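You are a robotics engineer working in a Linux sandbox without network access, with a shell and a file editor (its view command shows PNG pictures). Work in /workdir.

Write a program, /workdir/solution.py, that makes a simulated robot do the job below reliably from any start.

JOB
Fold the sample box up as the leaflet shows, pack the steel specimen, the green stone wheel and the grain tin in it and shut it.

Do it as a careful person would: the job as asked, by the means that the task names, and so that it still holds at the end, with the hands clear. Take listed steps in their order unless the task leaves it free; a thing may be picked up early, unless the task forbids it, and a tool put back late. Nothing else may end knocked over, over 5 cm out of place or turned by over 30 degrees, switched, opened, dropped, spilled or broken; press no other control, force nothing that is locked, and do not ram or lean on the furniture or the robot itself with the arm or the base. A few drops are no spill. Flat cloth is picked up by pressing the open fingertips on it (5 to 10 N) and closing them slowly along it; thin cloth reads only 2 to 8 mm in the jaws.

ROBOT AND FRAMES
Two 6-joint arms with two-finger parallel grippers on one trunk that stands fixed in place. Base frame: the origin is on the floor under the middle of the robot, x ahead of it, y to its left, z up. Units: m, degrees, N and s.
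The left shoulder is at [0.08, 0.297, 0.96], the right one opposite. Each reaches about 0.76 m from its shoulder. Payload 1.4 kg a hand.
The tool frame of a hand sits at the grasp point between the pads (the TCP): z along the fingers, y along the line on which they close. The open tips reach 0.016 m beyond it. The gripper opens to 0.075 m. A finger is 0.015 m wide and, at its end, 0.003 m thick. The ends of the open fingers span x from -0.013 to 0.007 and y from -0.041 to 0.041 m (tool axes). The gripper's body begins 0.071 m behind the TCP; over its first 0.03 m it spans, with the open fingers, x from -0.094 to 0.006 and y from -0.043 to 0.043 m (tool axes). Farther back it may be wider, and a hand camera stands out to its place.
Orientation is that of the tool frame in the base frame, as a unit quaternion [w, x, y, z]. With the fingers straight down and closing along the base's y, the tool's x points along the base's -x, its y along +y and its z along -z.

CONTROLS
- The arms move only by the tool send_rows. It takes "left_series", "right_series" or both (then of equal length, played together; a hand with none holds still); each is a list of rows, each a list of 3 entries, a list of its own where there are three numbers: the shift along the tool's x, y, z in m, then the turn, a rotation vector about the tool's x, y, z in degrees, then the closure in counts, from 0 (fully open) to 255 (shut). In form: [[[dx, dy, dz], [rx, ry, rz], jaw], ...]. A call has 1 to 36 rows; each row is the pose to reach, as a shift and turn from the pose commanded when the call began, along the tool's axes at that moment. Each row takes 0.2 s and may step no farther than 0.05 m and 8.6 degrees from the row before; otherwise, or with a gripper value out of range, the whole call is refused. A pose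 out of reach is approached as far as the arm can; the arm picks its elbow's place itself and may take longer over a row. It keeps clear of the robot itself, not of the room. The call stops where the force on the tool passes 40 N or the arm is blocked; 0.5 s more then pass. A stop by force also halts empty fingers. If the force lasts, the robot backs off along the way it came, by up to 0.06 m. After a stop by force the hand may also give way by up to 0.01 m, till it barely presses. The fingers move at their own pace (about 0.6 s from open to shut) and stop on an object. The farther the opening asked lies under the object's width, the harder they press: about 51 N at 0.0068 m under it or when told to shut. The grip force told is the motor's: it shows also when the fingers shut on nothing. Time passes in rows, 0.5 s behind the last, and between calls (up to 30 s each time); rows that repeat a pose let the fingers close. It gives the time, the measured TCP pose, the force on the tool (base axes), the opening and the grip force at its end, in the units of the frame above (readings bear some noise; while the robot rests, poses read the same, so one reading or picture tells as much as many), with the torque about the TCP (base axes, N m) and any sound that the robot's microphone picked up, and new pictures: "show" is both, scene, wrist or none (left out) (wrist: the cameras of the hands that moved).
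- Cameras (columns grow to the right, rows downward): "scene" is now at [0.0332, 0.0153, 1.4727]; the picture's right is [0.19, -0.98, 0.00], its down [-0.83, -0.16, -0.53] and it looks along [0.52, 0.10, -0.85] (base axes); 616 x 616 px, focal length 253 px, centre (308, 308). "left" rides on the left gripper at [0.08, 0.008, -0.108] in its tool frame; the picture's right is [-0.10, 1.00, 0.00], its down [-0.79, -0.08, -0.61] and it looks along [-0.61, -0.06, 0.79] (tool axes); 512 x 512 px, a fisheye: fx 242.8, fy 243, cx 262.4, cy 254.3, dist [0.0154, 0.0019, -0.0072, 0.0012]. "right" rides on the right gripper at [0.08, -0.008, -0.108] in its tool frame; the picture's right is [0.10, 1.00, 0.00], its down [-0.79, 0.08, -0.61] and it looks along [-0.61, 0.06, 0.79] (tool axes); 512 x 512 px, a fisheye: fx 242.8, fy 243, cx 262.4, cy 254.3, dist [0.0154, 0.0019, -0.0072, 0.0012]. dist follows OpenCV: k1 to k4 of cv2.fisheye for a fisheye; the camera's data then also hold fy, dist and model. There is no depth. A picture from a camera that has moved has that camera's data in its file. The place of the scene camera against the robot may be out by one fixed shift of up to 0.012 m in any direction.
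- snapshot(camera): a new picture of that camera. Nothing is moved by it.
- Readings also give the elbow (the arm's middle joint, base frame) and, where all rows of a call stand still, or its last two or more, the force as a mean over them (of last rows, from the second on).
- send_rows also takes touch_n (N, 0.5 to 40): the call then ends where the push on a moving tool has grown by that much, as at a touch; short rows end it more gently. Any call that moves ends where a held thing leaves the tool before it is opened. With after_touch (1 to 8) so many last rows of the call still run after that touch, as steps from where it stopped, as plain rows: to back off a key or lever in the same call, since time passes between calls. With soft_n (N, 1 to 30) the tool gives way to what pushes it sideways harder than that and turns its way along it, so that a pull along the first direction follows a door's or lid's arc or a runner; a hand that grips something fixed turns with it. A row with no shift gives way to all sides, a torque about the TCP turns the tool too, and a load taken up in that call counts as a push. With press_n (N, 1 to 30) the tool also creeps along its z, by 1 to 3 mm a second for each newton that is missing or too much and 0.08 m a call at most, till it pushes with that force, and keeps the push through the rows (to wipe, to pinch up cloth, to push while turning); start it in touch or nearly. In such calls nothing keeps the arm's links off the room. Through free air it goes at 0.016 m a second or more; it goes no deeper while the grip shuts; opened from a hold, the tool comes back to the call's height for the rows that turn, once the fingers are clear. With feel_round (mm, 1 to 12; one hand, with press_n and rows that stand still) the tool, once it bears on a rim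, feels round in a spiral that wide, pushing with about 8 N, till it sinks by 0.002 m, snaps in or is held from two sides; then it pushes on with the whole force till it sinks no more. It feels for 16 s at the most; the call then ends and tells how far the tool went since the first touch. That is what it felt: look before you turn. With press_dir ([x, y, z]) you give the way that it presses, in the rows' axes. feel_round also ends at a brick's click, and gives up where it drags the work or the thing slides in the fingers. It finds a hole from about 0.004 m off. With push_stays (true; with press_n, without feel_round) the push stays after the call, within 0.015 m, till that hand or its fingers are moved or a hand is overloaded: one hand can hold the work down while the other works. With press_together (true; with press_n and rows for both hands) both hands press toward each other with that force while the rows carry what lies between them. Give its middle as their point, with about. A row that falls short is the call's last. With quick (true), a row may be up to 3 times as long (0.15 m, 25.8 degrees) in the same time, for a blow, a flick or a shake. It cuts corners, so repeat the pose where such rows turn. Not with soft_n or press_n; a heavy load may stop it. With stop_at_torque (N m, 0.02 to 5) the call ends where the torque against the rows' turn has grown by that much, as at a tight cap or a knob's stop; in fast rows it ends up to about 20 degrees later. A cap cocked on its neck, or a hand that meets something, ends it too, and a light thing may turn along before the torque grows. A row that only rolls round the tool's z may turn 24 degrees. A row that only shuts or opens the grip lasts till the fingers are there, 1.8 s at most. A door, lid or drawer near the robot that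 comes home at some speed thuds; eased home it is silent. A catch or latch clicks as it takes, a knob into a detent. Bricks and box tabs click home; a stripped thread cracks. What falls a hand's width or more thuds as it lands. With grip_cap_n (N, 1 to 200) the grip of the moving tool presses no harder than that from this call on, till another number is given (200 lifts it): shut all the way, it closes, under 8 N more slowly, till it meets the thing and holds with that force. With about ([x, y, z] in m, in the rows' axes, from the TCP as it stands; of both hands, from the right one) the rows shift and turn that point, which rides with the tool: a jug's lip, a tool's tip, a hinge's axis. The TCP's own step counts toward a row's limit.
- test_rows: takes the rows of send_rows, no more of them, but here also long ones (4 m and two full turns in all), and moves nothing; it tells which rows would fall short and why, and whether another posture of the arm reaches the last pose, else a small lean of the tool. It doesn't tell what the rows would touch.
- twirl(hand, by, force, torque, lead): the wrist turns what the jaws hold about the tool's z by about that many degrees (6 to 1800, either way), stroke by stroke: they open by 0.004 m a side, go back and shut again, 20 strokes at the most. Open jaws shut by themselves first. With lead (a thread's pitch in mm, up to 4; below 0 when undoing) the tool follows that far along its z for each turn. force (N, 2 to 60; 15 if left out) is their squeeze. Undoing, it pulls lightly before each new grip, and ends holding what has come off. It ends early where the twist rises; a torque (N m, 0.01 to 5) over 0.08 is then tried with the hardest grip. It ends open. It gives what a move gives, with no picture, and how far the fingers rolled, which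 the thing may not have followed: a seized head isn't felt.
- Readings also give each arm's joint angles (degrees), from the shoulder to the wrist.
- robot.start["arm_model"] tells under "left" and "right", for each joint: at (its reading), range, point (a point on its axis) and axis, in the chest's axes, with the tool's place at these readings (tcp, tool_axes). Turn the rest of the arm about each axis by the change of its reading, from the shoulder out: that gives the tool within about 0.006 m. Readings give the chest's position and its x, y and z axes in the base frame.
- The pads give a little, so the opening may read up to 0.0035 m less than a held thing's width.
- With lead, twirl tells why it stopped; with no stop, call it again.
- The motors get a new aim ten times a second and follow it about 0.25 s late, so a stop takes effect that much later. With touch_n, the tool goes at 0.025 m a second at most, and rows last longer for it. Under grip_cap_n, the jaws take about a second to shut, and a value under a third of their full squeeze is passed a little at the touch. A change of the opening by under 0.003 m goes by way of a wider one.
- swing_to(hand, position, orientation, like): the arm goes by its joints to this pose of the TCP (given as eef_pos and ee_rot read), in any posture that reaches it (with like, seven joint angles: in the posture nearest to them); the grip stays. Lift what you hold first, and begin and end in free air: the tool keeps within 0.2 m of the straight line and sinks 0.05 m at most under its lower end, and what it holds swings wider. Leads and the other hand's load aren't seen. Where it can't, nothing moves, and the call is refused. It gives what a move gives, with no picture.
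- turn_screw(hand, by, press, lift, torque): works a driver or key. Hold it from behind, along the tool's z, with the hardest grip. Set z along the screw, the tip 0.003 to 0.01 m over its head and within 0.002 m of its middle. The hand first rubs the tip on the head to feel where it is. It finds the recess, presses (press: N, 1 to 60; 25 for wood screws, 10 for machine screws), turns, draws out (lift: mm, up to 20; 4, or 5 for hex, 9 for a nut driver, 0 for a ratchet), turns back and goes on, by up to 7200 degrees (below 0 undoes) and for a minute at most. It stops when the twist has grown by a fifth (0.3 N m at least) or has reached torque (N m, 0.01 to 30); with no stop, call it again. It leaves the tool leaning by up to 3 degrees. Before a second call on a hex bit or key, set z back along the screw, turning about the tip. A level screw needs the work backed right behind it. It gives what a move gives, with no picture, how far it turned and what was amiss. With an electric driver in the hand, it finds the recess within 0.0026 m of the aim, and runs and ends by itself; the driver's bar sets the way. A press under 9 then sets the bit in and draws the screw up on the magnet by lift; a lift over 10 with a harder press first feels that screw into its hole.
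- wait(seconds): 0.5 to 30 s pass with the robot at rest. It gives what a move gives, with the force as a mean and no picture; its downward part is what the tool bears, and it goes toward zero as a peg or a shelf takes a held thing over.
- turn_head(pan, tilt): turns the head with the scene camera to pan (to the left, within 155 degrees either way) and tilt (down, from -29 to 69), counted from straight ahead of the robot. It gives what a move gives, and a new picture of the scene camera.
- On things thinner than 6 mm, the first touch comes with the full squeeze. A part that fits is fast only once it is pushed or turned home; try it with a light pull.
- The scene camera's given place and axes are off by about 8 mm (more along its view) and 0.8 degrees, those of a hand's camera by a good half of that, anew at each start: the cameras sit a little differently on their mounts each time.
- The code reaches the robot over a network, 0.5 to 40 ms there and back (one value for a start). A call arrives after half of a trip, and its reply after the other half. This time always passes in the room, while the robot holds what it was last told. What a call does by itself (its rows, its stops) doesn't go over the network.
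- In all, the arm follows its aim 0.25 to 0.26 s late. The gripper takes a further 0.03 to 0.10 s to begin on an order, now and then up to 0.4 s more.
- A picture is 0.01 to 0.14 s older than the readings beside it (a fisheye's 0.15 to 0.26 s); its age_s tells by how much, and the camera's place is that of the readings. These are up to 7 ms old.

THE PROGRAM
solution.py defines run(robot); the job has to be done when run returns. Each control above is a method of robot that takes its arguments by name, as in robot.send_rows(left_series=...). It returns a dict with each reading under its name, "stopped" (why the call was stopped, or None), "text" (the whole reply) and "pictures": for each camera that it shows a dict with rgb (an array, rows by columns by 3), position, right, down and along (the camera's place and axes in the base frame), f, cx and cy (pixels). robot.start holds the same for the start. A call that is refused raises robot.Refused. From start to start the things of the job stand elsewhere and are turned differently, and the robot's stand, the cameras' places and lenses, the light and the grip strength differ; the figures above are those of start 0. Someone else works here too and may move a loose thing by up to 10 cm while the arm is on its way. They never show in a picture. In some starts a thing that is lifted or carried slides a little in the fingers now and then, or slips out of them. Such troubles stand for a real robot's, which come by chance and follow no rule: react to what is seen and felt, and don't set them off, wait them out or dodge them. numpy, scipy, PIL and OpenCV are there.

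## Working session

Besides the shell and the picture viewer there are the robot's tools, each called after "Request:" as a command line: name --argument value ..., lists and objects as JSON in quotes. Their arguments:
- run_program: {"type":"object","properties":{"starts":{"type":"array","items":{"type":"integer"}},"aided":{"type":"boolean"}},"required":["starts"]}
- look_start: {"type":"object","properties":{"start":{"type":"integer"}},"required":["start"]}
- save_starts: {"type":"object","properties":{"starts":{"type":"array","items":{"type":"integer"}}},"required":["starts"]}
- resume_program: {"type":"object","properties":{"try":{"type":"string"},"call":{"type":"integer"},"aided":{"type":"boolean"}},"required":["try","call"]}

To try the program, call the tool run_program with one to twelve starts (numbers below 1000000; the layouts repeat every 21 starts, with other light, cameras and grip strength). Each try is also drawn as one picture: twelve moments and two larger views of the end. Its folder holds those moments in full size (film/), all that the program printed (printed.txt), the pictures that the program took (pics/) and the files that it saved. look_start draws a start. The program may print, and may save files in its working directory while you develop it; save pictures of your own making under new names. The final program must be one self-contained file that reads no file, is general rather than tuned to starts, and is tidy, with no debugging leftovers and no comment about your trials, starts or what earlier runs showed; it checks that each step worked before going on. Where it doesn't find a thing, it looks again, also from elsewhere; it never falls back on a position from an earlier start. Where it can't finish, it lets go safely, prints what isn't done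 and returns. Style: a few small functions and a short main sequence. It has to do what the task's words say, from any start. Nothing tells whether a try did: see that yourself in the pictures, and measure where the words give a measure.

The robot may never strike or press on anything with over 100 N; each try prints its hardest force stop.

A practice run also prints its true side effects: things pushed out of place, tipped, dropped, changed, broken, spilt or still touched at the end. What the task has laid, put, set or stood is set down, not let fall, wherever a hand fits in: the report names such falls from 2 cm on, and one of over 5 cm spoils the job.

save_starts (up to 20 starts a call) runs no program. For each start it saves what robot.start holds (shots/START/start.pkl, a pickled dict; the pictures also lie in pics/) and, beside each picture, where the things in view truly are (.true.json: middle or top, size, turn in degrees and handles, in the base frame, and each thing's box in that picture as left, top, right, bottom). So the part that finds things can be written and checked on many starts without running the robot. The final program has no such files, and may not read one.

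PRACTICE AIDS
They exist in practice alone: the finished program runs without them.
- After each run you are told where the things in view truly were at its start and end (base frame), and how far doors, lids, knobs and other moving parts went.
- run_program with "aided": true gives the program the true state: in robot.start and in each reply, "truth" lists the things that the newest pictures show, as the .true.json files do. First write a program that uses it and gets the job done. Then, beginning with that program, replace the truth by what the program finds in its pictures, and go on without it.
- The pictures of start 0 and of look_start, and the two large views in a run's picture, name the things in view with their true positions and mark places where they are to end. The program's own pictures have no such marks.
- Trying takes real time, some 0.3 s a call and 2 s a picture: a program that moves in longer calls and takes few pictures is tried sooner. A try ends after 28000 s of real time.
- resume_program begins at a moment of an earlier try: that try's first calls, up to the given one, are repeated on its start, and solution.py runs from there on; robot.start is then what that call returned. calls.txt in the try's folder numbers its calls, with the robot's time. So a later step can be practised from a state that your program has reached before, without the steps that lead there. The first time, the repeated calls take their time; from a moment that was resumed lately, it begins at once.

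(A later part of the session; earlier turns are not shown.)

View /workdir/runs/081_start42/film.png

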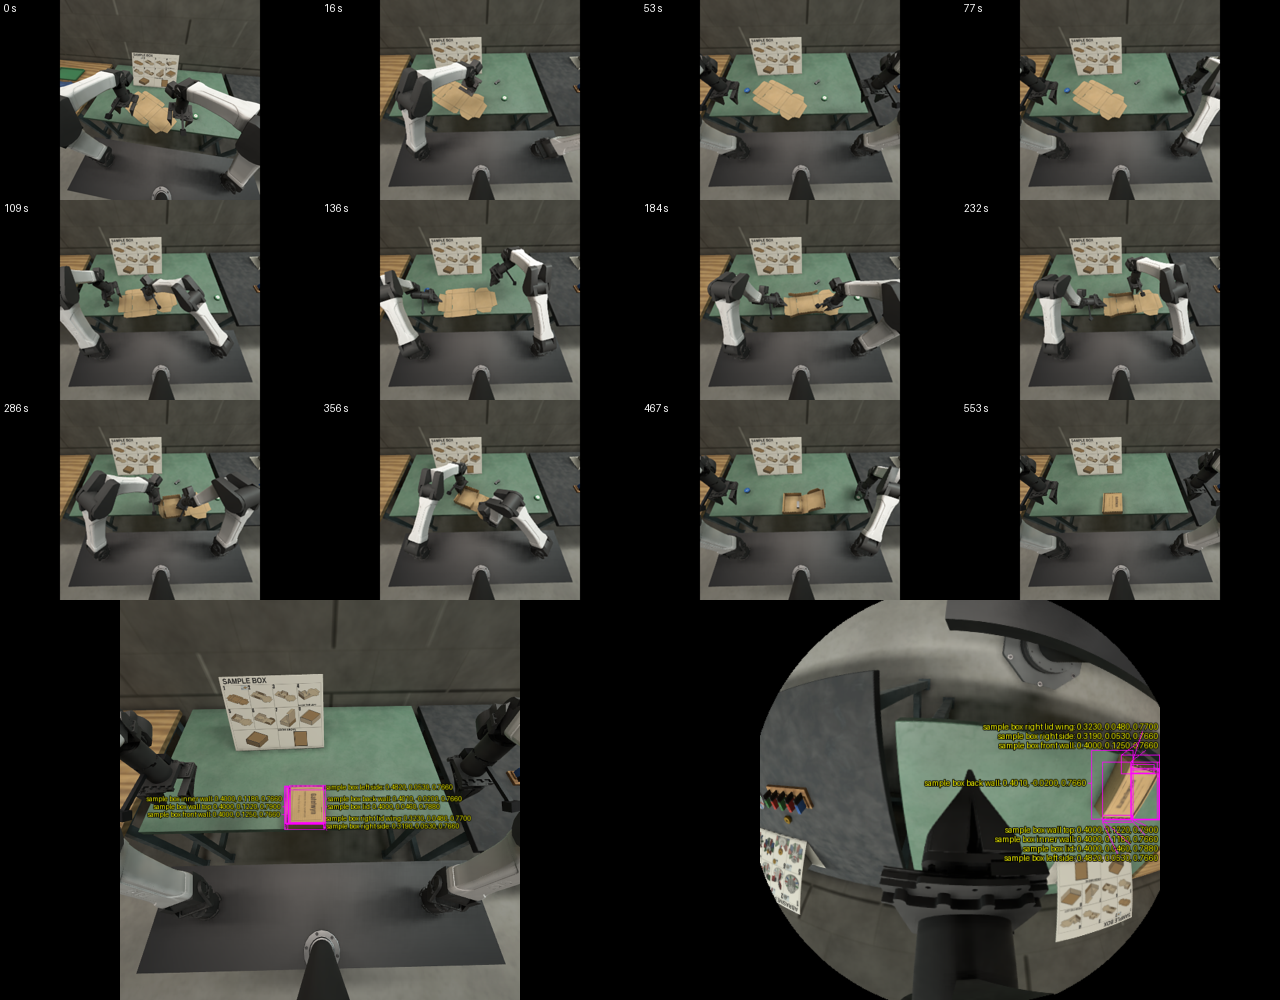

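View /workdir/runs/081_start38/film.png

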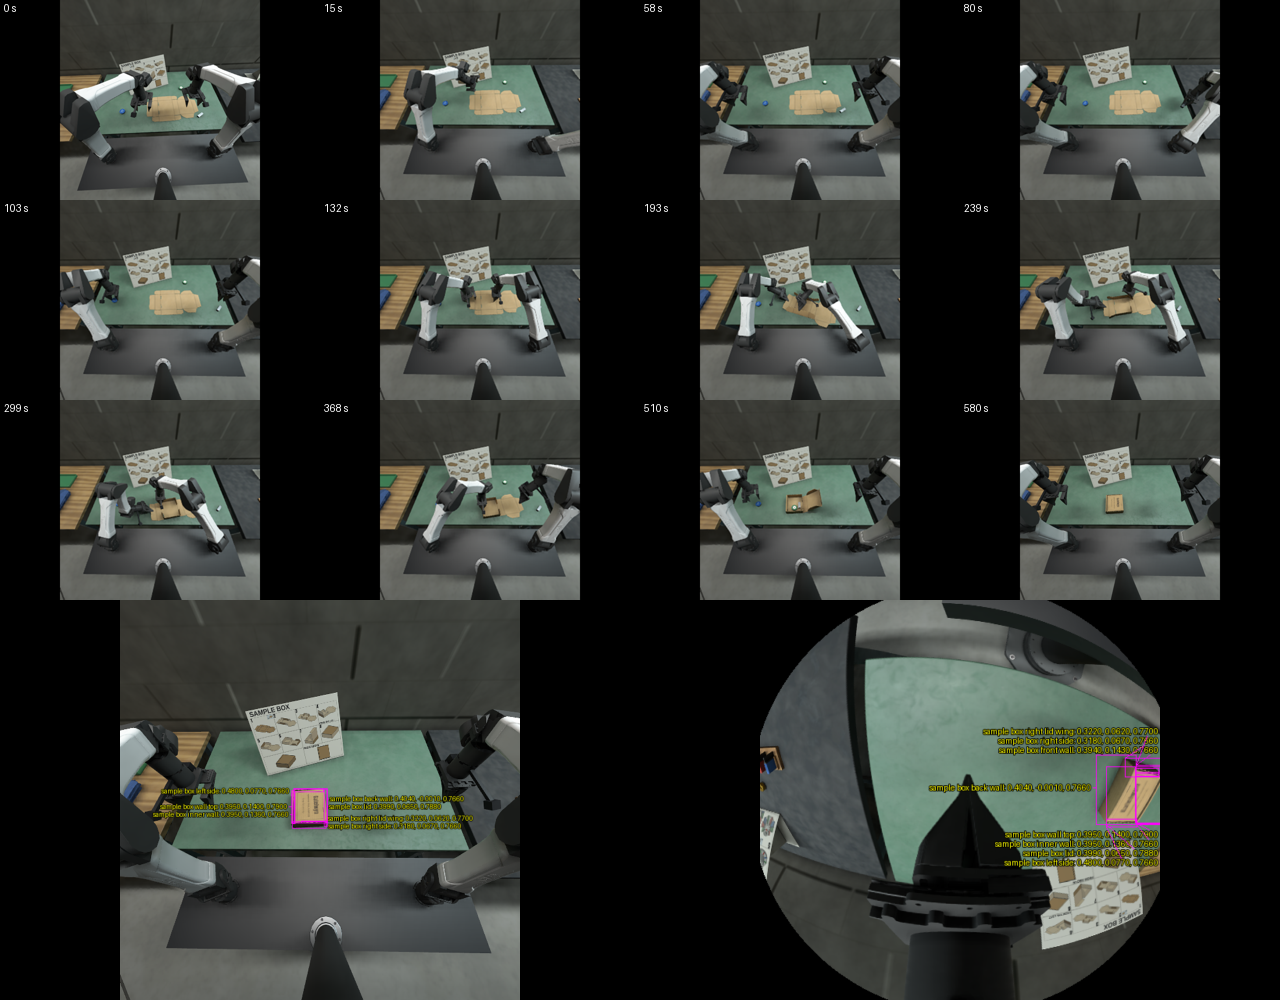

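Request:
run_program --starts '[46,47,48,49,50,51,52,53]' --aided false

```text
start 46: the program ran to its end; ended at 630 s after 346 calls; force stops 0; side effects: none; picture: runs/082_start46/film.png
truly, at the start (base frame, m): sample box middle [0.518, 0.155, 0.741], turned 28.0 degrees; steel specimen middle [0.378, -0.121, 0.75], turned -155.0 degrees; sample box inside top [0.517, 0.156, 0.743], turned 28.0 degrees; green stone wheel middle [0.422, -0.208, 0.749], turned -78.0 degrees; grain tin middle [0.428, 0.502, 0.749], turned -67.0 degrees; sample box left back ear middle [0.38, 0.19, 0.741], turned to 0.0 degrees (shut 90.0, open 0.0); sample box left lid wing middle [0.346, 0.278, 0.741], turned to 0.0 degrees (shut 90.0, open 0.0); sample box left side middle [0.424, 0.106, 0.741], turned to -0.0 degrees (shut 90.0, open 0.0); sample box back wall middle [0.473, 0.239, 0.741], turned to -0.0 degrees (shut 90.0, open 0.0); sample box lid middle [0.431, 0.32, 0.741], turned to -0.0 degrees (shut 90.0, open 0.0); sample box lid flap middle [0.392, 0.396, 0.741], turned to 0.0 degrees (shut 90.0, open 0.0); sample box left front ear middle [0.469, 0.019, 0.741], turned to -0.0 degrees (shut 90.0, open 0.0); sample box right lid wing middle [0.514, 0.366, 0.741], turned to 0.0 degrees (shut 90.0, open 0.0); sample box right back ear middle [0.567, 0.288, 0.741], turned to 0.0 degrees (shut 90.0, open 0.0); sample box front wall middle [0.562, 0.07, 0.741], turned to -0.0 degrees (shut 90.0, open 0.0); sample box right side middle [0.611, 0.203, 0.741], turned to -0.0 degrees (shut 90.0, open 0.0)
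truly, at the end (base frame, m): sample box middle [0.381, -0.051, 0.741], turned 1.0 degrees; steel specimen middle [0.374, -0.019, 0.753], turned -179.0 degrees; sample box inside top [0.381, -0.049, 0.743], turned 1.0 degrees; green stone wheel middle [0.346, -0.067, 0.752], turned -22.0 degrees; grain tin middle [0.416, -0.07, 0.752], turned -95.0 degrees; sample box wall top middle [0.382, -0.119, 0.79], turned to 82.4 degrees (shut 90.0, open 0.0); sample box left front ear middle [0.33, -0.12, 0.766], turned to 89.6 degrees (shut 90.0, open 0.0); sample box front wall middle [0.383, -0.123, 0.766], turned to 89.4 degrees (shut 90.0, open 0.0); sample box inner wall middle [0.382, -0.115, 0.767], turned to 96.6 degrees (shut 90.0, open 0.0); sample box lid flap middle [0.382, -0.111, 0.766], turned to 85.6 degrees (shut 90.0, open 0.0); sample box left side middle [0.3, -0.052, 0.766], turned to 89.8 degrees (shut 90.0, open 0.0); sample box left lid wing middle [0.304, -0.047, 0.769], turned to 88.5 degrees (shut 90.0, open 0.0); sample box lid middle [0.381, -0.044, 0.788], turned to 94.1 degrees (shut 90.0, open 0.0); sample box right side middle [0.463, -0.049, 0.766], turned to 89.9 degrees (shut 90.0, open 0.0); sample box right lid wing middle [0.458, -0.045, 0.769], turned to 89.7 degrees (shut 90.0, open 0.0); sample box left back ear middle [0.326, 0.017, 0.766], turned to 89.4 degrees (shut 90.0, open 0.0)
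truly, parts that move: sample box left back ear turns from 90 (shut) to 0 (open) degrees: 0 at the start, -37.5 to 152 on the way, 89.4 at the end; sample box left lid wing turns from 90 (shut) to 0 (open) degrees: 0 at the start, -1.4 to 153.2 on the way, 88.5 at the end; sample box left side turns from 90 (shut) to 0 (open) degrees: -0 at the start, -0 to 150.7 on the way, 89.8 at the end; sample box back wall turns from 90 (shut) to 0 (open) degrees: -0 at the start, -4.3 to 90.5 on the way, 90.5 at the end; sample box lid turns from 90 (shut) to 0 (open) degrees: -0 at the start, -3.8 to 94.1 on the way, 94.1 at the end; sample box lid flap turns from 90 (shut) to 0 (open) degrees: 0 at the start, 0 to 113.6 on the way, 85.6 at the end; sample box left front ear turns from 90 (shut) to 0 (open) degrees: -0 at the start, -37 to 141.5 on the way, 89.6 at the end; sample box right lid wing turns from 90 (shut) to 0 (open) degrees: 0 at the start, 0 to 155 on the way, 89.7 at the end

start 47: the program ran to its end; ended at 589 s after 323 calls; force stops 0; side effects: none; picture: runs/082_start47/film.png
truly, at the start (base frame, m): sample box middle [0.504, -0.049, 0.741], turned 20.0 degrees; steel specimen middle [0.304, -0.119, 0.75], turned -3.0 degrees; sample box inside top [0.504, -0.048, 0.743], turned 20.0 degrees; green stone wheel middle [0.35, -0.392, 0.749], turned 42.0 degrees; grain tin middle [0.539, 0.425, 0.749], turned 175.0 degrees; sample box left front ear middle [0.437, -0.177, 0.741], turned to -0.0 degrees (shut 90.0, open 0.0); sample box left lid wing middle [0.351, 0.097, 0.741], turned to 0.0 degrees (shut 90.0, open 0.0); sample box left side middle [0.405, -0.085, 0.741], turned to -0.0 degrees (shut 90.0, open 0.0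); sample box lid flap middle [0.413, 0.207, 0.741], turned to 0.0 degrees (shut 90.0, open 0.0); sample box lid middle [0.442, 0.126, 0.741], turned to 0.0 degrees (shut 90.0, open 0.0); sample box left back ear middle [0.373, 0.005, 0.741], turned to 0.0 degrees (shut 90.0, open 0.0); sample box front wall middle [0.536, -0.14, 0.741], turned to -0.0 degrees (shut 90.0, open 0.0); sample box wall top middle [0.545, -0.166, 0.741], turned to -0.0 degrees (shut 90.0, open 0.0); sample box inner wall middle [0.554, -0.191, 0.741], turned to 0.0 degrees (shut 90.0, open 0.0); sample box back wall middle [0.472, 0.041, 0.741], turned to -0.0 degrees (shut 90.0, open 0.0); sample box right lid wing middle [0.531, 0.161, 0.741], turned to 0.0 degrees (shut 90.0, open 0.0)
truly, at the end (base frame, m): sample box middle [0.35, -0.083, 0.741], turned -8.0 degrees; steel specimen middle [0.348, -0.042, 0.753], turned -10.0 degrees; sample box inside top [0.35, -0.081, 0.743], turned -8.0 degrees; green stone wheel middle [0.321, -0.091, 0.752], turned 89.0 degrees; grain tin middle [0.375, -0.093, 0.752], turned 148.0 degrees; sample box wall top middle [0.34, -0.151, 0.79], turned to 82.8 degrees (shut 90.0, open 0.0); sample box front wall middle [0.34, -0.154, 0.766], turned to 89.4 degrees (shut 90.0, open 0.0); sample box inner wall middle [0.341, -0.147, 0.767], turned to 96.3 degrees (shut 90.0, open 0.0); sample box left front ear middle [0.289, -0.144, 0.765], turned to 89.6 degrees (shut 90.0, open 0.0); sample box lid flap middle [0.342, -0.142, 0.765], turned to 85.2 degrees (shut 90.0, open 0.0); sample box lid middle [0.351, -0.076, 0.787], turned to 94.5 degrees (shut 90.0, open 0.0); sample box left side middle [0.269, -0.072, 0.766], turned to 90.3 degrees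 (shut 90.0, open 0.0); sample box left lid wing middle [0.273, -0.068, 0.769], turned to 88.2 degrees (shut 90.0, open 0.0); sample box right side middle [0.43, -0.094, 0.766], turned to 90.4 degrees (shut 90.0, open 0.0); sample box right lid wing middle [0.427, -0.088, 0.769], turned to 90.1 degrees (shut 90.0, open 0.0); sample box left back ear middle [0.305, -0.008, 0.765], turned to 89.4 degrees (shut 90.0, open 0.0)
truly, parts that move: sample box left front ear turns from 90 (shut) to 0 (open) degrees: -0 at the start, -37.5 to 141.7 on the way, 89.6 at the end; sample box left lid wing turns from 90 (shut) to 0 (open) degrees: 0 at the start, 0 to 153.7 on the way, 88.2 at the end; sample box left side turns from 90 (shut) to 0 (open) degrees: -0 at the start, -0 to 150.8 on the way, 90.3 at the end; sample box lid flap turns from 90 (shut) to 0 (open) degrees: 0 at the start, 0 to 112.2 on the way, 85.2 at the end; sample box lid turns from 90 (shut) to 0 (open) degrees: 0 at the start, -5.6 to 94.5 on the way, 94.5 at the end; sample box left back ear turns from 90 (shut) to 0 (open) degrees: 0 at the start, -38 to 151.8 on the way, 89.4 at the end; sample box front wall turns from 90 (shut) to 0 (open) degrees: -0 at the start, -1.6 to 92.6 on the way, 89.4 at the end; sample box wall top turns from 90 (shut) to 0 (open) degrees: -0 at the start, -0 to 97.7 on the way, 82.8 at the end

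start 48: the program ran to its end; ended at 632 s after 349 calls; force stops 1, the hardest at 40 N; side effects: none; picture: runs/082_start48/film.png
truly, at the start (base frame, m): sample box middle [0.298, 0.082, 0.741], turned 23.0 degrees; steel specimen middle [0.54, -0.218, 0.75], turned -163.0 degrees; sample box inside top [0.297, 0.084, 0.743], turned 23.0 degrees; green stone wheel middle [0.252, -0.175, 0.749], turned 154.0 degrees; grain tin middle [0.255, 0.413, 0.749], turned -164.0 degrees; sample box right back ear middle [0.358, 0.211, 0.741], turned to 0.0 degrees (shut 90.0, open 0.0); sample box inner wall middle [0.356, -0.056, 0.741], turned to 0.0 degrees (shut 90.0, open 0.0); sample box wall top middle [0.345, -0.031, 0.741], turned to -0.0 degrees (shut 90.0, open 0.0); sample box right lid wing middle [0.312, 0.294, 0.741], turned to 0.0 degrees (shut 90.0, open 0.0); sample box back wall middle [0.261, 0.171, 0.741], turned to -0.0 degrees (shut 90.0, open 0.0); sample box left front ear middle [0.238, -0.048, 0.741], turned to -0.0 degrees (shut 90.0, open 0.0); sample box front wall middle [0.335, -0.006, 0.741], turned to -0.0 degrees (shut 90.0, open 0.0); sample box lid middle [0.226, 0.254, 0.741], turned to 0.0 degrees (shut 90.0, open 0.0); sample box right side middle [0.395, 0.123, 0.741], turned to -0.0 degrees (shut 90.0, open 0.0); sample box right front ear middle [0.432, 0.033, 0.741], turned to -0.0 degrees (shut 90.0, open 0.0); sample box lid flap middle [0.192, 0.333, 0.741], turned to 0.0 degrees (shut 90.0, open 0.0)
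truly, at the end (base frame, m): sample box middle [0.366, -0.051, 0.741], turned -1.0 degrees; steel specimen middle [0.364, -0.016, 0.753], turned -176.0 degrees; sample box inside top [0.366, -0.049, 0.743], turned -1.0 degrees; green stone wheel middle [0.333, -0.062, 0.752], turned -171.0 degrees; grain tin middle [0.393, -0.061, 0.752], turned 149.0 degrees; sample box wall top middle [0.365, -0.119, 0.79], turned to 84.6 degrees (shut 90.0, open 0.0); sample box left front ear middle [0.312, -0.118, 0.766], turned to 89.6 degrees (shut 90.0, open 0.0); sample box front wall middle [0.365, -0.122, 0.766], turned to 89.4 degrees (shut 90.0, open 0.0); sample box inner wall middle [0.365, -0.115, 0.766], turned to 94.5 degrees (shut 90.0, open 0.0); sample box lid flap middle [0.365, -0.111, 0.764], turned to 84.8 degrees (shut 90.0, open 0.0); sample box left side middle [0.285, -0.049, 0.766], turned to 89.7 degrees (shut 90.0, open 0.0); sample box lid middle [0.366, -0.043, 0.787], turned to 94.9 degrees (shut 90.0, open 0.0); sample box left lid wing middle [0.289, -0.044, 0.768], turned to 87.9 degrees (shut 90.0, open 0.0); sample box left back ear middle [0.313, 0.019, 0.766], turned to 89.4 degrees (shut 90.0, open 0.0); sample box back wall middle [0.368, 0.022, 0.766], turned to 87.5 degrees (shut 90.0, open 0.0); sample box right side middle [0.448, -0.052, 0.766], turned to 89.7 degrees (shut 90.0, open 0.0)
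truly, parts that move: sample box right back ear turns from 90 (shut) to 0 (open) degrees: 0 at the start, -41.8 to 151.7 on the way, 88.4 at the end; sample box inner wall turns from 90 (shut) to 0 (open) degrees: 0 at the start, 0 to 101.4 on the way, 94.5 at the end; sample box wall top turns from 90 (shut) to 0 (open) degrees: -0 at the start, -0 to 97.5 on the way, 84.6 at the end; sample box right lid wing turns from 90 (shut) to 0 (open) degrees: 0 at the start, 0 to 155.7 on the way, 90.4 at the end; sample box back wall turns from 90 (shut) to 0 (open) degrees: -0 at the start, -10.5 to 90.5 on the way, 87.5 at the end; sample box left front ear turns from 90 (shut) to 0 (open) degrees: -0 at the start, -27.9 to 141.8 on the way, 89.6 at the end; sample box front wall turns from 90 (shut) to 0 (open) degrees: -0 at the start, -2.9 to 91.7 on the way, 89.4 at the end; sample box lid turns from 90 (shut) to 0 (open) degrees: 0 at the start, -7.7 to 94.9 on the way, 94.9 at the end

start 49: the program ran to its end; ended at 619 s after 335 calls; force stops 0; side effects: none; picture: runs/082_start49/film.png
truly, at the start (base frame, m): sample box middle [0.461, 0.174, 0.741], turned 136.0 degrees; steel specimen middle [0.338, -0.23, 0.75], turned -161.0 degrees; sample box inside top [0.459, 0.172, 0.743], turned 136.0 degrees; green stone wheel middle [0.549, -0.281, 0.749], turned 102.0 degrees; grain tin middle [0.405, 0.374, 0.749], turned -18.0 degrees; sample box right back ear middle [0.319, 0.178, 0.741], turned to 0.0 degrees (shut 90.0, open 0.0); sample box right side middle [0.384, 0.247, 0.741], turned to 0.0 degrees (shut 90.0, open 0.0); sample box lid flap middle [0.273, -0.023, 0.741], turned to 0.0 degrees (shut 90.0, open 0.0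); sample box left lid wing middle [0.399, -0.029, 0.741], turned to 0.0 degrees (shut 90.0, open 0.0); sample box back wall middle [0.394, 0.104, 0.741], turned to -0.0 degrees (shut 90.0, open 0.0); sample box right lid wing middle [0.261, 0.102, 0.741], turned to 0.0 degrees (shut 90.0, open 0.0); sample box right front ear middle [0.451, 0.317, 0.741], turned to -0.0 degrees (shut 90.0, open 0.0); sample box lid middle [0.332, 0.039, 0.741], turned to -0.0 degrees (shut 90.0, open 0.0); sample box front wall middle [0.527, 0.243, 0.741], turned to -0.0 degrees (shut 90.0, open 0.0); sample box left back ear middle [0.471, 0.032, 0.741], turned to 0.0 degrees (shut 90.0, open 0.0); sample box wall top middle [0.546, 0.263, 0.741], turned to -0.0 degrees (shut 90.0, open 0.0)
truly, at the end (base frame, m): sample box middle [0.36, 0.07, 0.741], turned -174.0 degrees; sample box inside top [0.36, 0.069, 0.743], turned -174.0 degrees; sample box wall top middle [0.353, 0.138, 0.79], turned to 84.2 degrees (shut 90.0, open 0.0); sample box front wall middle [0.352, 0.142, 0.766], turned to 89.4 degrees (shut 90.0, open 0.0); sample box inner wall middle [0.353, 0.135, 0.767], turned to 94.9 degrees (shut 90.0, open 0.0); sample box lid flap middle [0.354, 0.13, 0.766], turned to 85.4 degrees (shut 90.0, open 0.0); sample box lid middle [0.36, 0.063, 0.787], turned to 94.3 degrees (shut 90.0, open 0.0); sample box right side middle [0.279, 0.062, 0.766], turned to 89.7 degrees (shut 90.0, open 0.0); sample box right lid wing middle [0.283, 0.058, 0.769], turned to 88.5 degrees (shut 90.0, open 0.0); sample box left side middle [0.441, 0.079, 0.766], turned to 89.7 degrees (shut 90.0, open 0.0); sample box right back ear middle [0.312, -0.003, 0.766], turned to 89.4 degrees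 (shut 90.0, open 0.0); sample box back wall middle [0.367, -0.002, 0.766], turned to 87.5 degrees (shut 90.0, open 0.0)
truly, parts that move: sample box right back ear turns from 90 (shut) to 0 (open) degrees: 0 at the start, -38.8 to 150.5 on the way, 89.4 at the end; sample box right side turns from 90 (shut) to 0 (open) degrees: 0 at the start, 0 to 151 on the way, 89.7 at the end; sample box lid flap turns from 90 (shut) to 0 (open) degrees: 0 at the start, 0 to 113.1 on the way, 85.4 at the end; sample box left lid wing turns from 90 (shut) to 0 (open) degrees: 0 at the start, 0 to 156 on the way, 90.4 at the end; sample box back wall turns from 90 (shut) to 0 (open) degrees: -0 at the start, -6.3 to 90.5 on the way, 87.5 at the end; sample box right lid wing turns from 90 (shut) to 0 (open) degrees: 0 at the start, 0 to 153.4 on the way, 88.5 at the end; sample box right front ear turns from 90 (shut) to 0 (open) degrees: -0 at the start, -38.3 to 142.3 on the way, 89.6 at the end; sample box lid turns from 90 (shut) to 0 (open) degrees: -0 at the start, -4.1 to 94.3 on the way, 94.3 at the end

start 50: the program ran to its end; ended at 579 s after 310 calls; force stops 0; side effects: none; picture: runs/082_start50/film.png
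truly, at the start (base frame, m): sample box middle [0.329, 0.128, 0.741], turned 18.0 degrees; steel specimen middle [0.391, -0.138, 0.75], turned 113.0 degrees; sample box inside top [0.328, 0.129, 0.743], turned 18.0 degrees; green stone wheel middle [0.478, -0.171, 0.749], turned -7.0 degrees; grain tin middle [0.362, 0.573, 0.749], turned -139.0 degrees; sample box back wall middle [0.299, 0.219, 0.741], turned to -0.0 degrees (shut 90.0, open 0.0); sample box left front ear middle [0.259, 0.002, 0.741], turned to -0.0 degrees (shut 90.0, open 0.0); sample box lid middle [0.271, 0.305, 0.741], turned to 0.0 degrees (shut 90.0, open 0.0); sample box right back ear middle [0.399, 0.251, 0.741], turned to 0.0 degrees (shut 90.0, open 0.0); sample box right lid wing middle [0.36, 0.337, 0.741], turned to 0.0 degrees (shut 90.0, open 0.0); sample box inner wall middle [0.375, -0.015, 0.741], turned to 0.0 degrees (shut 90.0, open 0.0); sample box wall top middle [0.367, 0.011, 0.741], turned to -0.0 degrees (shut 90.0, open 0.0); sample box front wall middle [0.358, 0.037, 0.741], turned to -0.0 degrees (shut 90.0, open 0.0); sample box left back ear middle [0.199, 0.186, 0.741], turned to 0.0 degrees (shut 90.0, open 0.0); sample box left lid wing middle [0.18, 0.278, 0.741], turned to 0.0 degrees (shut 90.0, open 0.0); sample box left side middle [0.228, 0.095, 0.741], turned to -0.0 degrees (shut 90.0, open 0.0)
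truly, at the end (base frame, m): sample box middle [0.399, -0.059, 0.741], turned -1.0 degrees; steel specimen middle [0.394, -0.026, 0.753], turned -2.0 degrees; sample box inside top [0.399, -0.058, 0.743], turned -1.0 degrees; green stone wheel middle [0.368, -0.07, 0.752], turned 24.0 degrees; grain tin middle [0.428, -0.073, 0.752], turned 154.0 degrees; sample box wall top middle [0.398, -0.128, 0.79], turned to 86.7 degrees (shut 90.0, open 0.0); sample box left front ear middle [0.345, -0.127, 0.766], turned to 89.6 degrees (shut 90.0, open 0.0); sample box front wall middle [0.398, -0.131, 0.766], turned to 89.4 degrees (shut 90.0, open 0.0); sample box inner wall middle [0.398, -0.124, 0.766], turned to 92.4 degrees (shut 90.0, open 0.0); sample box left side middle [0.317, -0.058, 0.766], turned to 89.7 degrees (shut 90.0, open 0.0); sample box left lid wing middle [0.322, -0.053, 0.77], turned to 89.0 degrees (shut 90.0, open 0.0); sample box lid middle [0.399, -0.052, 0.788], turned to 93.8 degrees (shut 90.0, open 0.0); sample box right side middle [0.48, -0.061, 0.766], turned to 90.1 degrees (shut 90.0, open 0.0); sample box right lid wing middle [0.476, -0.056, 0.77], turned to 90.2 degrees (shut 90.0, open 0.0); sample box left back ear middle [0.346, 0.01, 0.766], turned to 89.4 degrees (shut 90.0, open 0.0); sample box back wall middle [0.4, 0.013, 0.766], turned to 87.4 degrees (shut 90.0, open 0.0)
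truly, parts that move: sample box back wall turns from 90 (shut) to 0 (open) degrees: -0 at the start, -7 to 90.5 on the way, 87.4 at the end; sample box left front ear turns from 90 (shut) to 0 (open) degrees: -0 at the start, -38.7 to 141 on the way, 89.6 at the end; sample box lid turns from 90 (shut) to 0 (open) degrees: 0 at the start, -3.6 to 93.8 on the way, 93.8 at the end; sample box right back ear turns from 90 (shut) to 0 (open) degrees: 0 at the start, -52.9 to 151.4 on the way, 88.3 at the end; sample box right lid wing turns from 90 (shut) to 0 (open) degrees: 0 at the start, 0 to 156.6 on the way, 90.2 at the end; sample box inner wall turns from 90 (shut) to 0 (open) degrees: 0 at the start, 0 to 107.8 on the way, 92.4 at the end; sample box wall top turns from 90 (shut) to 0 (open) degrees: -0 at the start, -0 to 97.6 on the way, 86.7 at the end; sample box front wall turns from 90 (shut) to 0 (open) degrees: -0 at the start, -1.7 to 91.6 on the way, 89.4 at the end

start 51: the program ran to its end; ended at 302 s after 143 calls; force stops 0; side effects: none; picture: runs/082_start51/film.png
truly, at the start (base frame, m): sample box middle [0.512, 0.226, 0.741], turned 142.0 degrees; steel specimen middle [0.598, -0.127, 0.75], turned 11.0 degrees; sample box inside top [0.511, 0.225, 0.743], turned 142.0 degrees; green stone wheel middle [0.457, -0.194, 0.749], turned 179.0 degrees; grain tin middle [0.432, 0.492, 0.749], turned 151.0 degrees; sample box right back ear middle [0.37, 0.216, 0.741], turned to 0.0 degrees (shut 90.0, open 0.0); sample box right lid wing middle [0.321, 0.135, 0.741], turned to 0.0 degrees (shut 90.0, open 0.0); sample box right side middle [0.429, 0.291, 0.741], turned to 0.0 degrees (shut 90.0, open 0.0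); sample box lid flap middle [0.345, 0.011, 0.741], turned to 0.0 degrees (shut 90.0, open 0.0); sample box back wall middle [0.453, 0.151, 0.741], turned to -0.0 degrees (shut 90.0, open 0.0); sample box lid middle [0.397, 0.079, 0.741], turned to 0.0 degrees (shut 90.0, open 0.0); sample box right front ear middle [0.489, 0.368, 0.741], turned to -0.0 degrees (shut 90.0, open 0.0); sample box left lid wing middle [0.471, 0.018, 0.741], turned to 0.0 degrees (shut 90.0, open 0.0); sample box front wall middle [0.571, 0.302, 0.741], turned to -0.0 degrees (shut 90.0, open 0.0); sample box left back ear middle [0.537, 0.086, 0.741], turned to 0.0 degrees (shut 90.0, open 0.0); sample box wall top middle [0.588, 0.323, 0.741], turned to -0.0 degrees (shut 90.0, open 0.0)
truly, at the end (base frame, m): sample box middle [0.512, 0.226, 0.741], turned 142.0 degrees; steel specimen middle [0.598, -0.127, 0.75], turned 11.0 degrees; sample box inside top [0.511, 0.225, 0.743], turned 142.0 degrees; green stone wheel middle [0.457, -0.194, 0.749], turned 179.0 degrees; grain tin middle [0.432, 0.492, 0.749], turned 151.0 degrees; sample box right side middle [0.429, 0.291, 0.741], turned to 0.0 degrees (shut 90.0, open 0.0); sample box right front ear middle [0.489, 0.368, 0.741], turned to -0.0 degrees (shut 90.0, open 0.0); sample box right back ear middle [0.37, 0.216, 0.741], turned to 0.0 degrees (shut 90.0, open 0.0); sample box right lid wing middle [0.321, 0.135, 0.741], turned to 0.0 degrees (shut 90.0, open 0.0); sample box front wall middle [0.571, 0.302, 0.741], turned to -0.0 degrees (shut 90.0, open 0.0); sample box back wall middle [0.453, 0.151, 0.741], turned to -0.0 degrees (shut 90.0, open 0.0); sample box wall top middle [0.588, 0.323, 0.741], turned to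 -0.0 degrees (shut 90.0, open 0.0); sample box inner wall middle [0.604, 0.345, 0.741], turned to 0.0 degrees (shut 90.0, open 0.0); sample box lid middle [0.397, 0.079, 0.741], turned to 0.0 degrees (shut 90.0, open 0.0); sample box left side middle [0.595, 0.161, 0.741], turned to -0.0 degrees (shut 90.0, open 0.0); sample box left front ear middle [0.655, 0.238, 0.741], turned to -0.0 degrees (shut 90.0, open 0.0)
truly, parts that move: sample box right back ear turns from 90 (shut) to 0 (open) degrees: 0 at the start, 0 to 0 on the way, 0 at the end; sample box right lid wing turns from 90 (shut) to 0 (open) degrees: 0 at the start, 0 to 0 on the way, 0 at the end; sample box right side turns from 90 (shut) to 0 (open) degrees: 0 at the start, 0 to 0 on the way, 0 at the end; sample box lid flap turns from 90 (shut) to 0 (open) degrees: 0 at the start, 0 to 0 on the way, 0 at the end; sample box back wall turns from 90 (shut) to 0 (open) degrees: -0 at the start, -0 to -0 on the way, -0 at the end; sample box lid turns from 90 (shut) to 0 (open) degrees: 0 at the start, 0 to 0 on the way, 0 at the end; sample box right front ear turns from 90 (shut) to 0 (open) degrees: -0 at the start, -0 to -0 on the way, -0 at the end; sample box left lid wing turns from 90 (shut) to 0 (open) degrees: 0 at the start, 0 to 0 on the way, 0 at the end
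Stopped: the blank could not be measured. Not done: find the blank; take hold of the blank; fold the far side; fold the near side; fold the near back ear; fold the far back ear; fold the near front ear; fold the far front ear; raise the front wall; roll the inner wall over; seat its tabs; fold the far wing; fold the near wing; fold the flap; raise the back wall; pack the steel specimen; pack the green stone wheel; pack the grain tin; shut the lid

start 52: the program ran to its end; ended at 614 s after 333 calls; force stops 0; side effects: none; picture: runs/082_start52/film.png
truly, at the start (base frame, m): sample box middle [0.416, 0.034, 0.741], turned -10.0 degrees; steel specimen middle [0.422, -0.175, 0.75], turned -156.0 degrees; sample box inside top [0.416, 0.036, 0.743], turned -10.0 degrees; green stone wheel middle [0.34, -0.162, 0.749], turned -132.0 degrees; grain tin middle [0.387, 0.421, 0.749], turned 146.0 degrees; sample box inner wall middle [0.389, -0.114, 0.741], turned to 0.0 degrees (shut 90.0, open 0.0); sample box left front ear middle [0.295, -0.043, 0.741], turned to -0.0 degrees (shut 90.0, open 0.0); sample box wall top middle [0.394, -0.087, 0.741], turned to -0.0 degrees (shut 90.0, open 0.0); sample box front wall middle [0.399, -0.06, 0.741], turned to -0.0 degrees (shut 90.0, open 0.0); sample box left back ear middle [0.329, 0.147, 0.741], turned to 0.0 degrees (shut 90.0, open 0.0); sample box left side middle [0.312, 0.053, 0.741], turned to -0.0 degrees (shut 90.0, open 0.0); sample box left lid wing middle [0.356, 0.237, 0.741], turned to 0.0 degrees (shut 90.0, open 0.0); sample box right front ear middle [0.502, -0.081, 0.741], turned to -0.0 degrees (shut 90.0, open 0.0); sample box back wall middle [0.433, 0.128, 0.741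], turned to -0.0 degrees (shut 90.0, open 0.0); sample box lid middle [0.449, 0.217, 0.741], turned to -0.0 degrees (shut 90.0, open 0.0); sample box right side middle [0.52, 0.015, 0.741], turned to -0.0 degrees (shut 90.0, open 0.0)
truly, at the end (base frame, m): sample box middle [0.401, -0.045, 0.741], turned 2.0 degrees; steel specimen middle [0.39, -0.01, 0.753], turned -177.0 degrees; sample box inside top [0.4, -0.043, 0.743], turned 2.0 degrees; green stone wheel middle [0.367, -0.059, 0.752], turned -131.0 degrees; grain tin middle [0.428, -0.052, 0.752], turned 121.0 degrees; sample box wall top middle [0.403, -0.113, 0.79], turned to 85.8 degrees (shut 90.0, open 0.0); sample box left front ear middle [0.351, -0.115, 0.766], turned to 89.6 degrees (shut 90.0, open 0.0); sample box front wall middle [0.403, -0.116, 0.766], turned to 89.4 degrees (shut 90.0, open 0.0); sample box inner wall middle [0.403, -0.109, 0.766], turned to 93.4 degrees (shut 90.0, open 0.0); sample box lid flap middle [0.403, -0.105, 0.766], turned to 85.3 degrees (shut 90.0, open 0.0); sample box left side middle [0.319, -0.048, 0.766], turned to 89.8 degrees (shut 90.0, open 0.0); sample box left lid wing middle [0.323, -0.043, 0.769], turned to 89.0 degrees (shut 90.0, open 0.0); sample box lid middle [0.4, -0.038, 0.787], turned to 94.3 degrees (shut 90.0, open 0.0); sample box right side middle [0.482, -0.042, 0.766], turned to 90.0 degrees (shut 90.0, open 0.0); sample box right lid wing middle [0.477, -0.037, 0.769], turned to 90.4 degrees (shut 90.0, open 0.0); sample box left back ear middle [0.343, 0.022, 0.766], turned to 89.4 degrees (shut 90.0, open 0.0)
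truly, parts that move: sample box inner wall turns from 90 (shut) to 0 (open) degrees: 0 at the start, 0 to 108.8 on the way, 93.4 at the end; sample box left front ear turns from 90 (shut) to 0 (open) degrees: -0 at the start, -39.4 to 141.7 on the way, 89.6 at the end; sample box wall top turns from 90 (shut) to 0 (open) degrees: -0 at the start, -0 to 97.7 on the way, 85.8 at the end; sample box front wall turns from 90 (shut) to 0 (open) degrees: -0 at the start, -4.8 to 91.8 on the way, 89.4 at the end; sample box left back ear turns from 90 (shut) to 0 (open) degrees: 0 at the start, -39.9 to 151.7 on the way, 89.4 at the end; sample box left side turns from 90 (shut) to 0 (open) degrees: -0 at the start, -0 to 151.3 on the way, 89.8 at the end; sample box left lid wing turns from 90 (shut) to 0 (open) degrees: 0 at the start, 0 to 154.4 on the way, 89 at the end; sample box right front ear turns from 90 (shut) to 0 (open) degrees: -0 at the start, -51 to 141.8 on the way, 89.6 at the end

start 53: the program ran to its end; ended at 602 s after 336 calls; force stops 0; side effects: none; picture: runs/082_start53/film.png
truly, at the start (base frame, m): sample box middle [0.3, 0.027, 0.741], turned -29.0 degrees; steel specimen middle [0.249, -0.16, 0.75], turned -20.0 degrees; sample box inside top [0.301, 0.029, 0.743], turned -29.0 degrees; green stone wheel middle [0.425, -0.192, 0.749], turned -172.0 degrees; grain tin middle [0.288, 0.423, 0.749], turned -62.0 degrees; sample box lid middle [0.39, 0.191, 0.741], turned to -0.0 degrees (shut 90.0, open 0.0); sample box back wall middle [0.346, 0.111, 0.741], turned to -0.0 degrees (shut 90.0, open 0.0); sample box left lid wing middle [0.308, 0.239, 0.741], turned to 0.0 degrees (shut 90.0, open 0.0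); sample box left back ear middle [0.254, 0.162, 0.741], turned to 0.0 degrees (shut 90.0, open 0.0); sample box right lid wing middle [0.475, 0.148, 0.741], turned to 0.0 degrees (shut 90.0, open 0.0); sample box lid flap middle [0.431, 0.266, 0.741], turned to 0.0 degrees (shut 90.0, open 0.0); sample box right back ear middle [0.439, 0.06, 0.741], turned to 0.0 degrees (shut 90.0, open 0.0); sample box front wall middle [0.254, -0.056, 0.741], turned to -0.0 degrees (shut 90.0, open 0.0); sample box wall top middle [0.241, -0.08, 0.741], turned to -0.0 degrees (shut 90.0, open 0.0); sample box inner wall middle [0.228, -0.104, 0.741], turned to 0.0 degrees (shut 90.0, open 0.0); sample box right front ear middle [0.346, -0.109, 0.741], turned to -0.0 degrees (shut 90.0, open 0.0)
truly, at the end (base frame, m): sample box middle [0.401, -0.039, 0.741], turned 1.0 degrees; steel specimen middle [0.397, -0.007, 0.753], turned 1.0 degrees; sample box inside top [0.401, -0.037, 0.743], turned 1.0 degrees; green stone wheel middle [0.367, -0.054, 0.752], turned -131.0 degrees; grain tin middle [0.432, -0.051, 0.752], turned -108.0 degrees; sample box wall top middle [0.403, -0.108, 0.79], turned to 84.3 degrees (shut 90.0, open 0.0); sample box left front ear middle [0.35, -0.109, 0.766], turned to 89.6 degrees (shut 90.0, open 0.0); sample box front wall middle [0.403, -0.111, 0.766], turned to 89.4 degrees (shut 90.0, open 0.0); sample box inner wall middle [0.403, -0.104, 0.766], turned to 94.8 degrees (shut 90.0, open 0.0); sample box lid flap middle [0.402, -0.099, 0.767], turned to 85.7 degrees (shut 90.0, open 0.0); sample box left side middle [0.319, -0.041, 0.766], turned to 89.7 degrees (shut 90.0, open 0.0); sample box left lid wing middle [0.323, -0.036, 0.77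], turned to 88.9 degrees (shut 90.0, open 0.0); sample box lid middle [0.401, -0.032, 0.788], turned to 94.0 degrees (shut 90.0, open 0.0); sample box left back ear middle [0.345, 0.028, 0.766], turned to 89.4 degrees (shut 90.0, open 0.0); sample box right side middle [0.482, -0.037, 0.766], turned to 89.9 degrees (shut 90.0, open 0.0); sample box right lid wing middle [0.478, -0.032, 0.77], turned to 90.5 degrees (shut 90.0, open 0.0)
truly, parts that move: sample box lid turns from 90 (shut) to 0 (open) degrees: -0 at the start, -5 to 94 on the way, 94 at the end; sample box back wall turns from 90 (shut) to 0 (open) degrees: -0 at the start, -6 to 90.5 on the way, 86.3 at the end; sample box left lid wing turns from 90 (shut) to 0 (open) degrees: 0 at the start, 0 to 153.7 on the way, 88.9 at the end; sample box left back ear turns from 90 (shut) to 0 (open) degrees: 0 at the start, -37.6 to 151.4 on the way, 89.4 at the end; sample box right lid wing turns from 90 (shut) to 0 (open) degrees: 0 at the start, 0 to 155.5 on the way, 90.5 at the end; sample box lid flap turns from 90 (shut) to 0 (open) degrees: 0 at the start, 0 to 111.8 on the way, 85.7 at the end; sample box right back ear turns from 90 (shut) to 0 (open) degrees: 0 at the start, -50.2 to 151.9 on the way, 88.6 at the end; sample box front wall turns from 90 (shut) to 0 (open) degrees: -0 at the start, -3.9 to 91.5 on the way, 89.4 at the end
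```

```bash
cd /workdir; cmp solution.py /tmp/final_v1.py && echo same; ls runs/082_start51 runs/082_start51/pics; cat runs/082_start51/printed.txt; cut -c1-200 runs/082_start51/calls.txt | head -150
```

```text
same
runs/082_start51:
calls.txt
film
film.png
pics
printed.txt
solution.py

runs/082_start51/pics:
000_left.json
000_left.png
000_right.json
000_right.png
000_scene.json
000_scene.png
001_scene.json
001_scene.png
003_scene.json
003_scene.png
005_scene.json
005_scene.png
008_left.json
008_left.png
010_left.json
010_left.png
013_left.json
013_left.png
015_left.json
015_left.png
018_left.json
018_left.png
022_right.json
022_right.png
024_right.json
024_right.png
027_right.json
027_right.png
030_right.json
030_right.png
032_right.json
032_right.png
036_scene.json
036_scene.png
037_scene.json
037_scene.png
042_scene.json
042_scene.png
045_left.json
045_left.png
047_left.json
047_left.png
050_left.json
050_left.png
052_left.json
052_left.png
055_left.json
055_left.png
059_right.json
059_right.png
061_right.json
061_right.png
064_right.json
064_right.png
066_right.json
066_right.png
069_right.json
069_right.png
073_scene.json
073_scene.png
074_scene.json
074_scene.png
079_scene.json
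079_scene.png
082_left.json
082_left.png
084_left.json
084_left.png
086_left.json
086_left.png
089_left.json
089_left.png
091_left.json
091_left.png
095_right.json
095_right.png
097_right.json
097_right.png
099_right.json
099_right.png
102_right.json
102_right.png
104_right.json
104_right.png
108_scene.json
108_scene.png
109_scene.json
109_scene.png
113_scene.json
113_scene.png
115_left.json
115_left.png
117_left.json
117_left.png
120_left.json
120_left.png
122_left.json
122_left.png
124_left.json
124_left.png
128_right.json
128_right.png
130_right.json
130_right.png
132_right.json
132_right.png
134_right.json
134_right.png
137_right.json
137_right.png
140_scene.json
140_scene.png
141_scene.json
141_scene.png
145_scene.json
145_scene.png
147_left.json
147_left.png
149_left.json
149_left.png
152_left.json
152_left.png
154_left.json
154_left.png
156_left.json
156_left.png
160_right.json
160_right.png
162_right.json
162_right.png
164_right.json
164_right.png
166_right.json
166_right.png
168_right.json
168_right.png
Stopped: the blank could not be measured. Not done: find the blank; take hold of the blank; fold the far side; fold the near side; fold the near back ear; fold the far back ear; fold the near front ear; fold the far front ear; raise the front wall; roll the inner wall over; seat its tabs; fold the far wing; fold the near wing; fold the flap; raise the back wall; pack the steel specimen; pack the green stone wheel; pack the grain tin; shut the lid
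1 1.2 s turn_head
2 5.6 s send_rows
3 5.6 s snapshot
4 8.9 s send_rows
5 9.0 s snapshot
6 16.1 s send_rows
7 16.2 s snapshot
8 18.2 s send_rows
9 18.3 s snapshot
10 22.6 s send_rows
11 22.6 s snapshot
12 25.9 s send_rows
13 25.9 s snapshot
14 29.2 s send_rows
15 29.2 s snapshot
16 32.4 s send_rows
17 36.8 s send_rows
18 36.8 s snapshot
19 38.9 s send_rows
20 38.9 s snapshot
21 42.5 s send_rows
22 42.6 s snapshot
23 47.8 s send_rows
24 47.8 s snapshot
25 50.8 s send_rows
26 50.8 s snapshot
27 55.5 s send_rows
28 58.7 s send_rows
29 58.7 s snapshot
30 60.4 s turn_head
31 63.3 s send_rows
32 66.3 s send_rows
33 69.4 s send_rows
34 69.5 s snapshot
35 76.6 s send_rows
36 76.6 s snapshot
37 78.7 s send_rows
38 78.7 s snapshot
39 83.0 s send_rows
40 83.0 s snapshot
41 86.3 s send_rows
42 86.3 s snapshot
43 89.6 s send_rows
44 89.6 s snapshot
45 92.7 s send_rows
46 97.1 s send_rows
47 97.1 s snapshot
48 99.7 s send_rows
49 99.7 s snapshot
50 103.2 s send_rows
51 103.3 s snapshot
52 108.5 s send_rows
53 108.5 s snapshot
54 111.9 s send_rows
55 111.9 s snapshot
56 116.9 s send_rows
57 120.1 s send_rows
58 120.1 s snapshot
59 121.8 s turn_head
60 124.7 s send_rows
61 127.7 s send_rows
62 130.8 s send_rows
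63 130.9 s snapshot
64 138.0 s send_rows
65 138.0 s snapshot
66 140.1 s send_rows
67 140.1 s snapshot
68 144.4 s send_rows
69 144.4 s snapshot
70 147.7 s send_rows
71 147.7 s snapshot
72 151.0 s send_rows
73 151.1 s snapshot
74 154.1 s send_rows
75 158.6 s send_rows
76 158.6 s snapshot
77 161.1 s send_rows
78 161.1 s snapshot
79 164.7 s send_rows
80 164.8 s snapshot
81 170.1 s send_rows
82 170.1 s snapshot
83 173.5 s send_rows
84 173.5 s snapshot
85 178.6 s send_rows
86 181.8 s send_rows
87 181.9 s snapshot
88 183.5 s turn_head
89 186.5 s send_rows
90 189.4 s send_rows
91 192.6 s send_rows
92 192.6 s snapshot
93 199.7 s send_rows
94 199.8 s snapshot
95 201.8 s send_rows
96 201.9 s snapshot
97 206.1 s send_rows
98 206.2 s snapshot
99 209.5 s send_rows
100 209.5 s snapshot
101 212.8 s send_rows
102 212.8 s snapshot
103 215.9 s send_rows
104 220.3 s send_rows
105 220.3 s snapshot
106 222.8 s send_rows
107 222.8 s snapshot
108 226.3 s send_rows
109 226.4 s snapshot
110 231.6 s send_rows
111 231.6 s snapshot
112 235.0 s send_rows
113 235.0 s snapshot
114 240.1 s send_rows
115 243.3 s send_rows
116 243.4 s snapshot
117 244.9 s turn_head
118 248.1 s send_rows
119 251.1 s send_rows
120 254.2 s send_rows
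121 254.2 s snapshot
122 261.3 s send_rows
123 261.4 s snapshot
124 263.4 s send_rows
125 263.5 s snapshot
126 267.8 s send_rows
127 267.8 s snapshot
128 271.1 s send_rows
129 271.1 s snapshot
130 274.4 s send_rows
131 274.4 s snapshot
132 277.5 s send_rows
133 281.9 s send_rows
134 281.9 s snapshot
135 284.3 s send_rows
136 284.4 s snapshot
137 287.9 s send_rows
138 288.0 s snapshot
139 293.3 s send_rows
140 293.3 s snapshot
141 296.6 s send_rows
142 296.7 s snapshot
143 301.7 s send_rows
```

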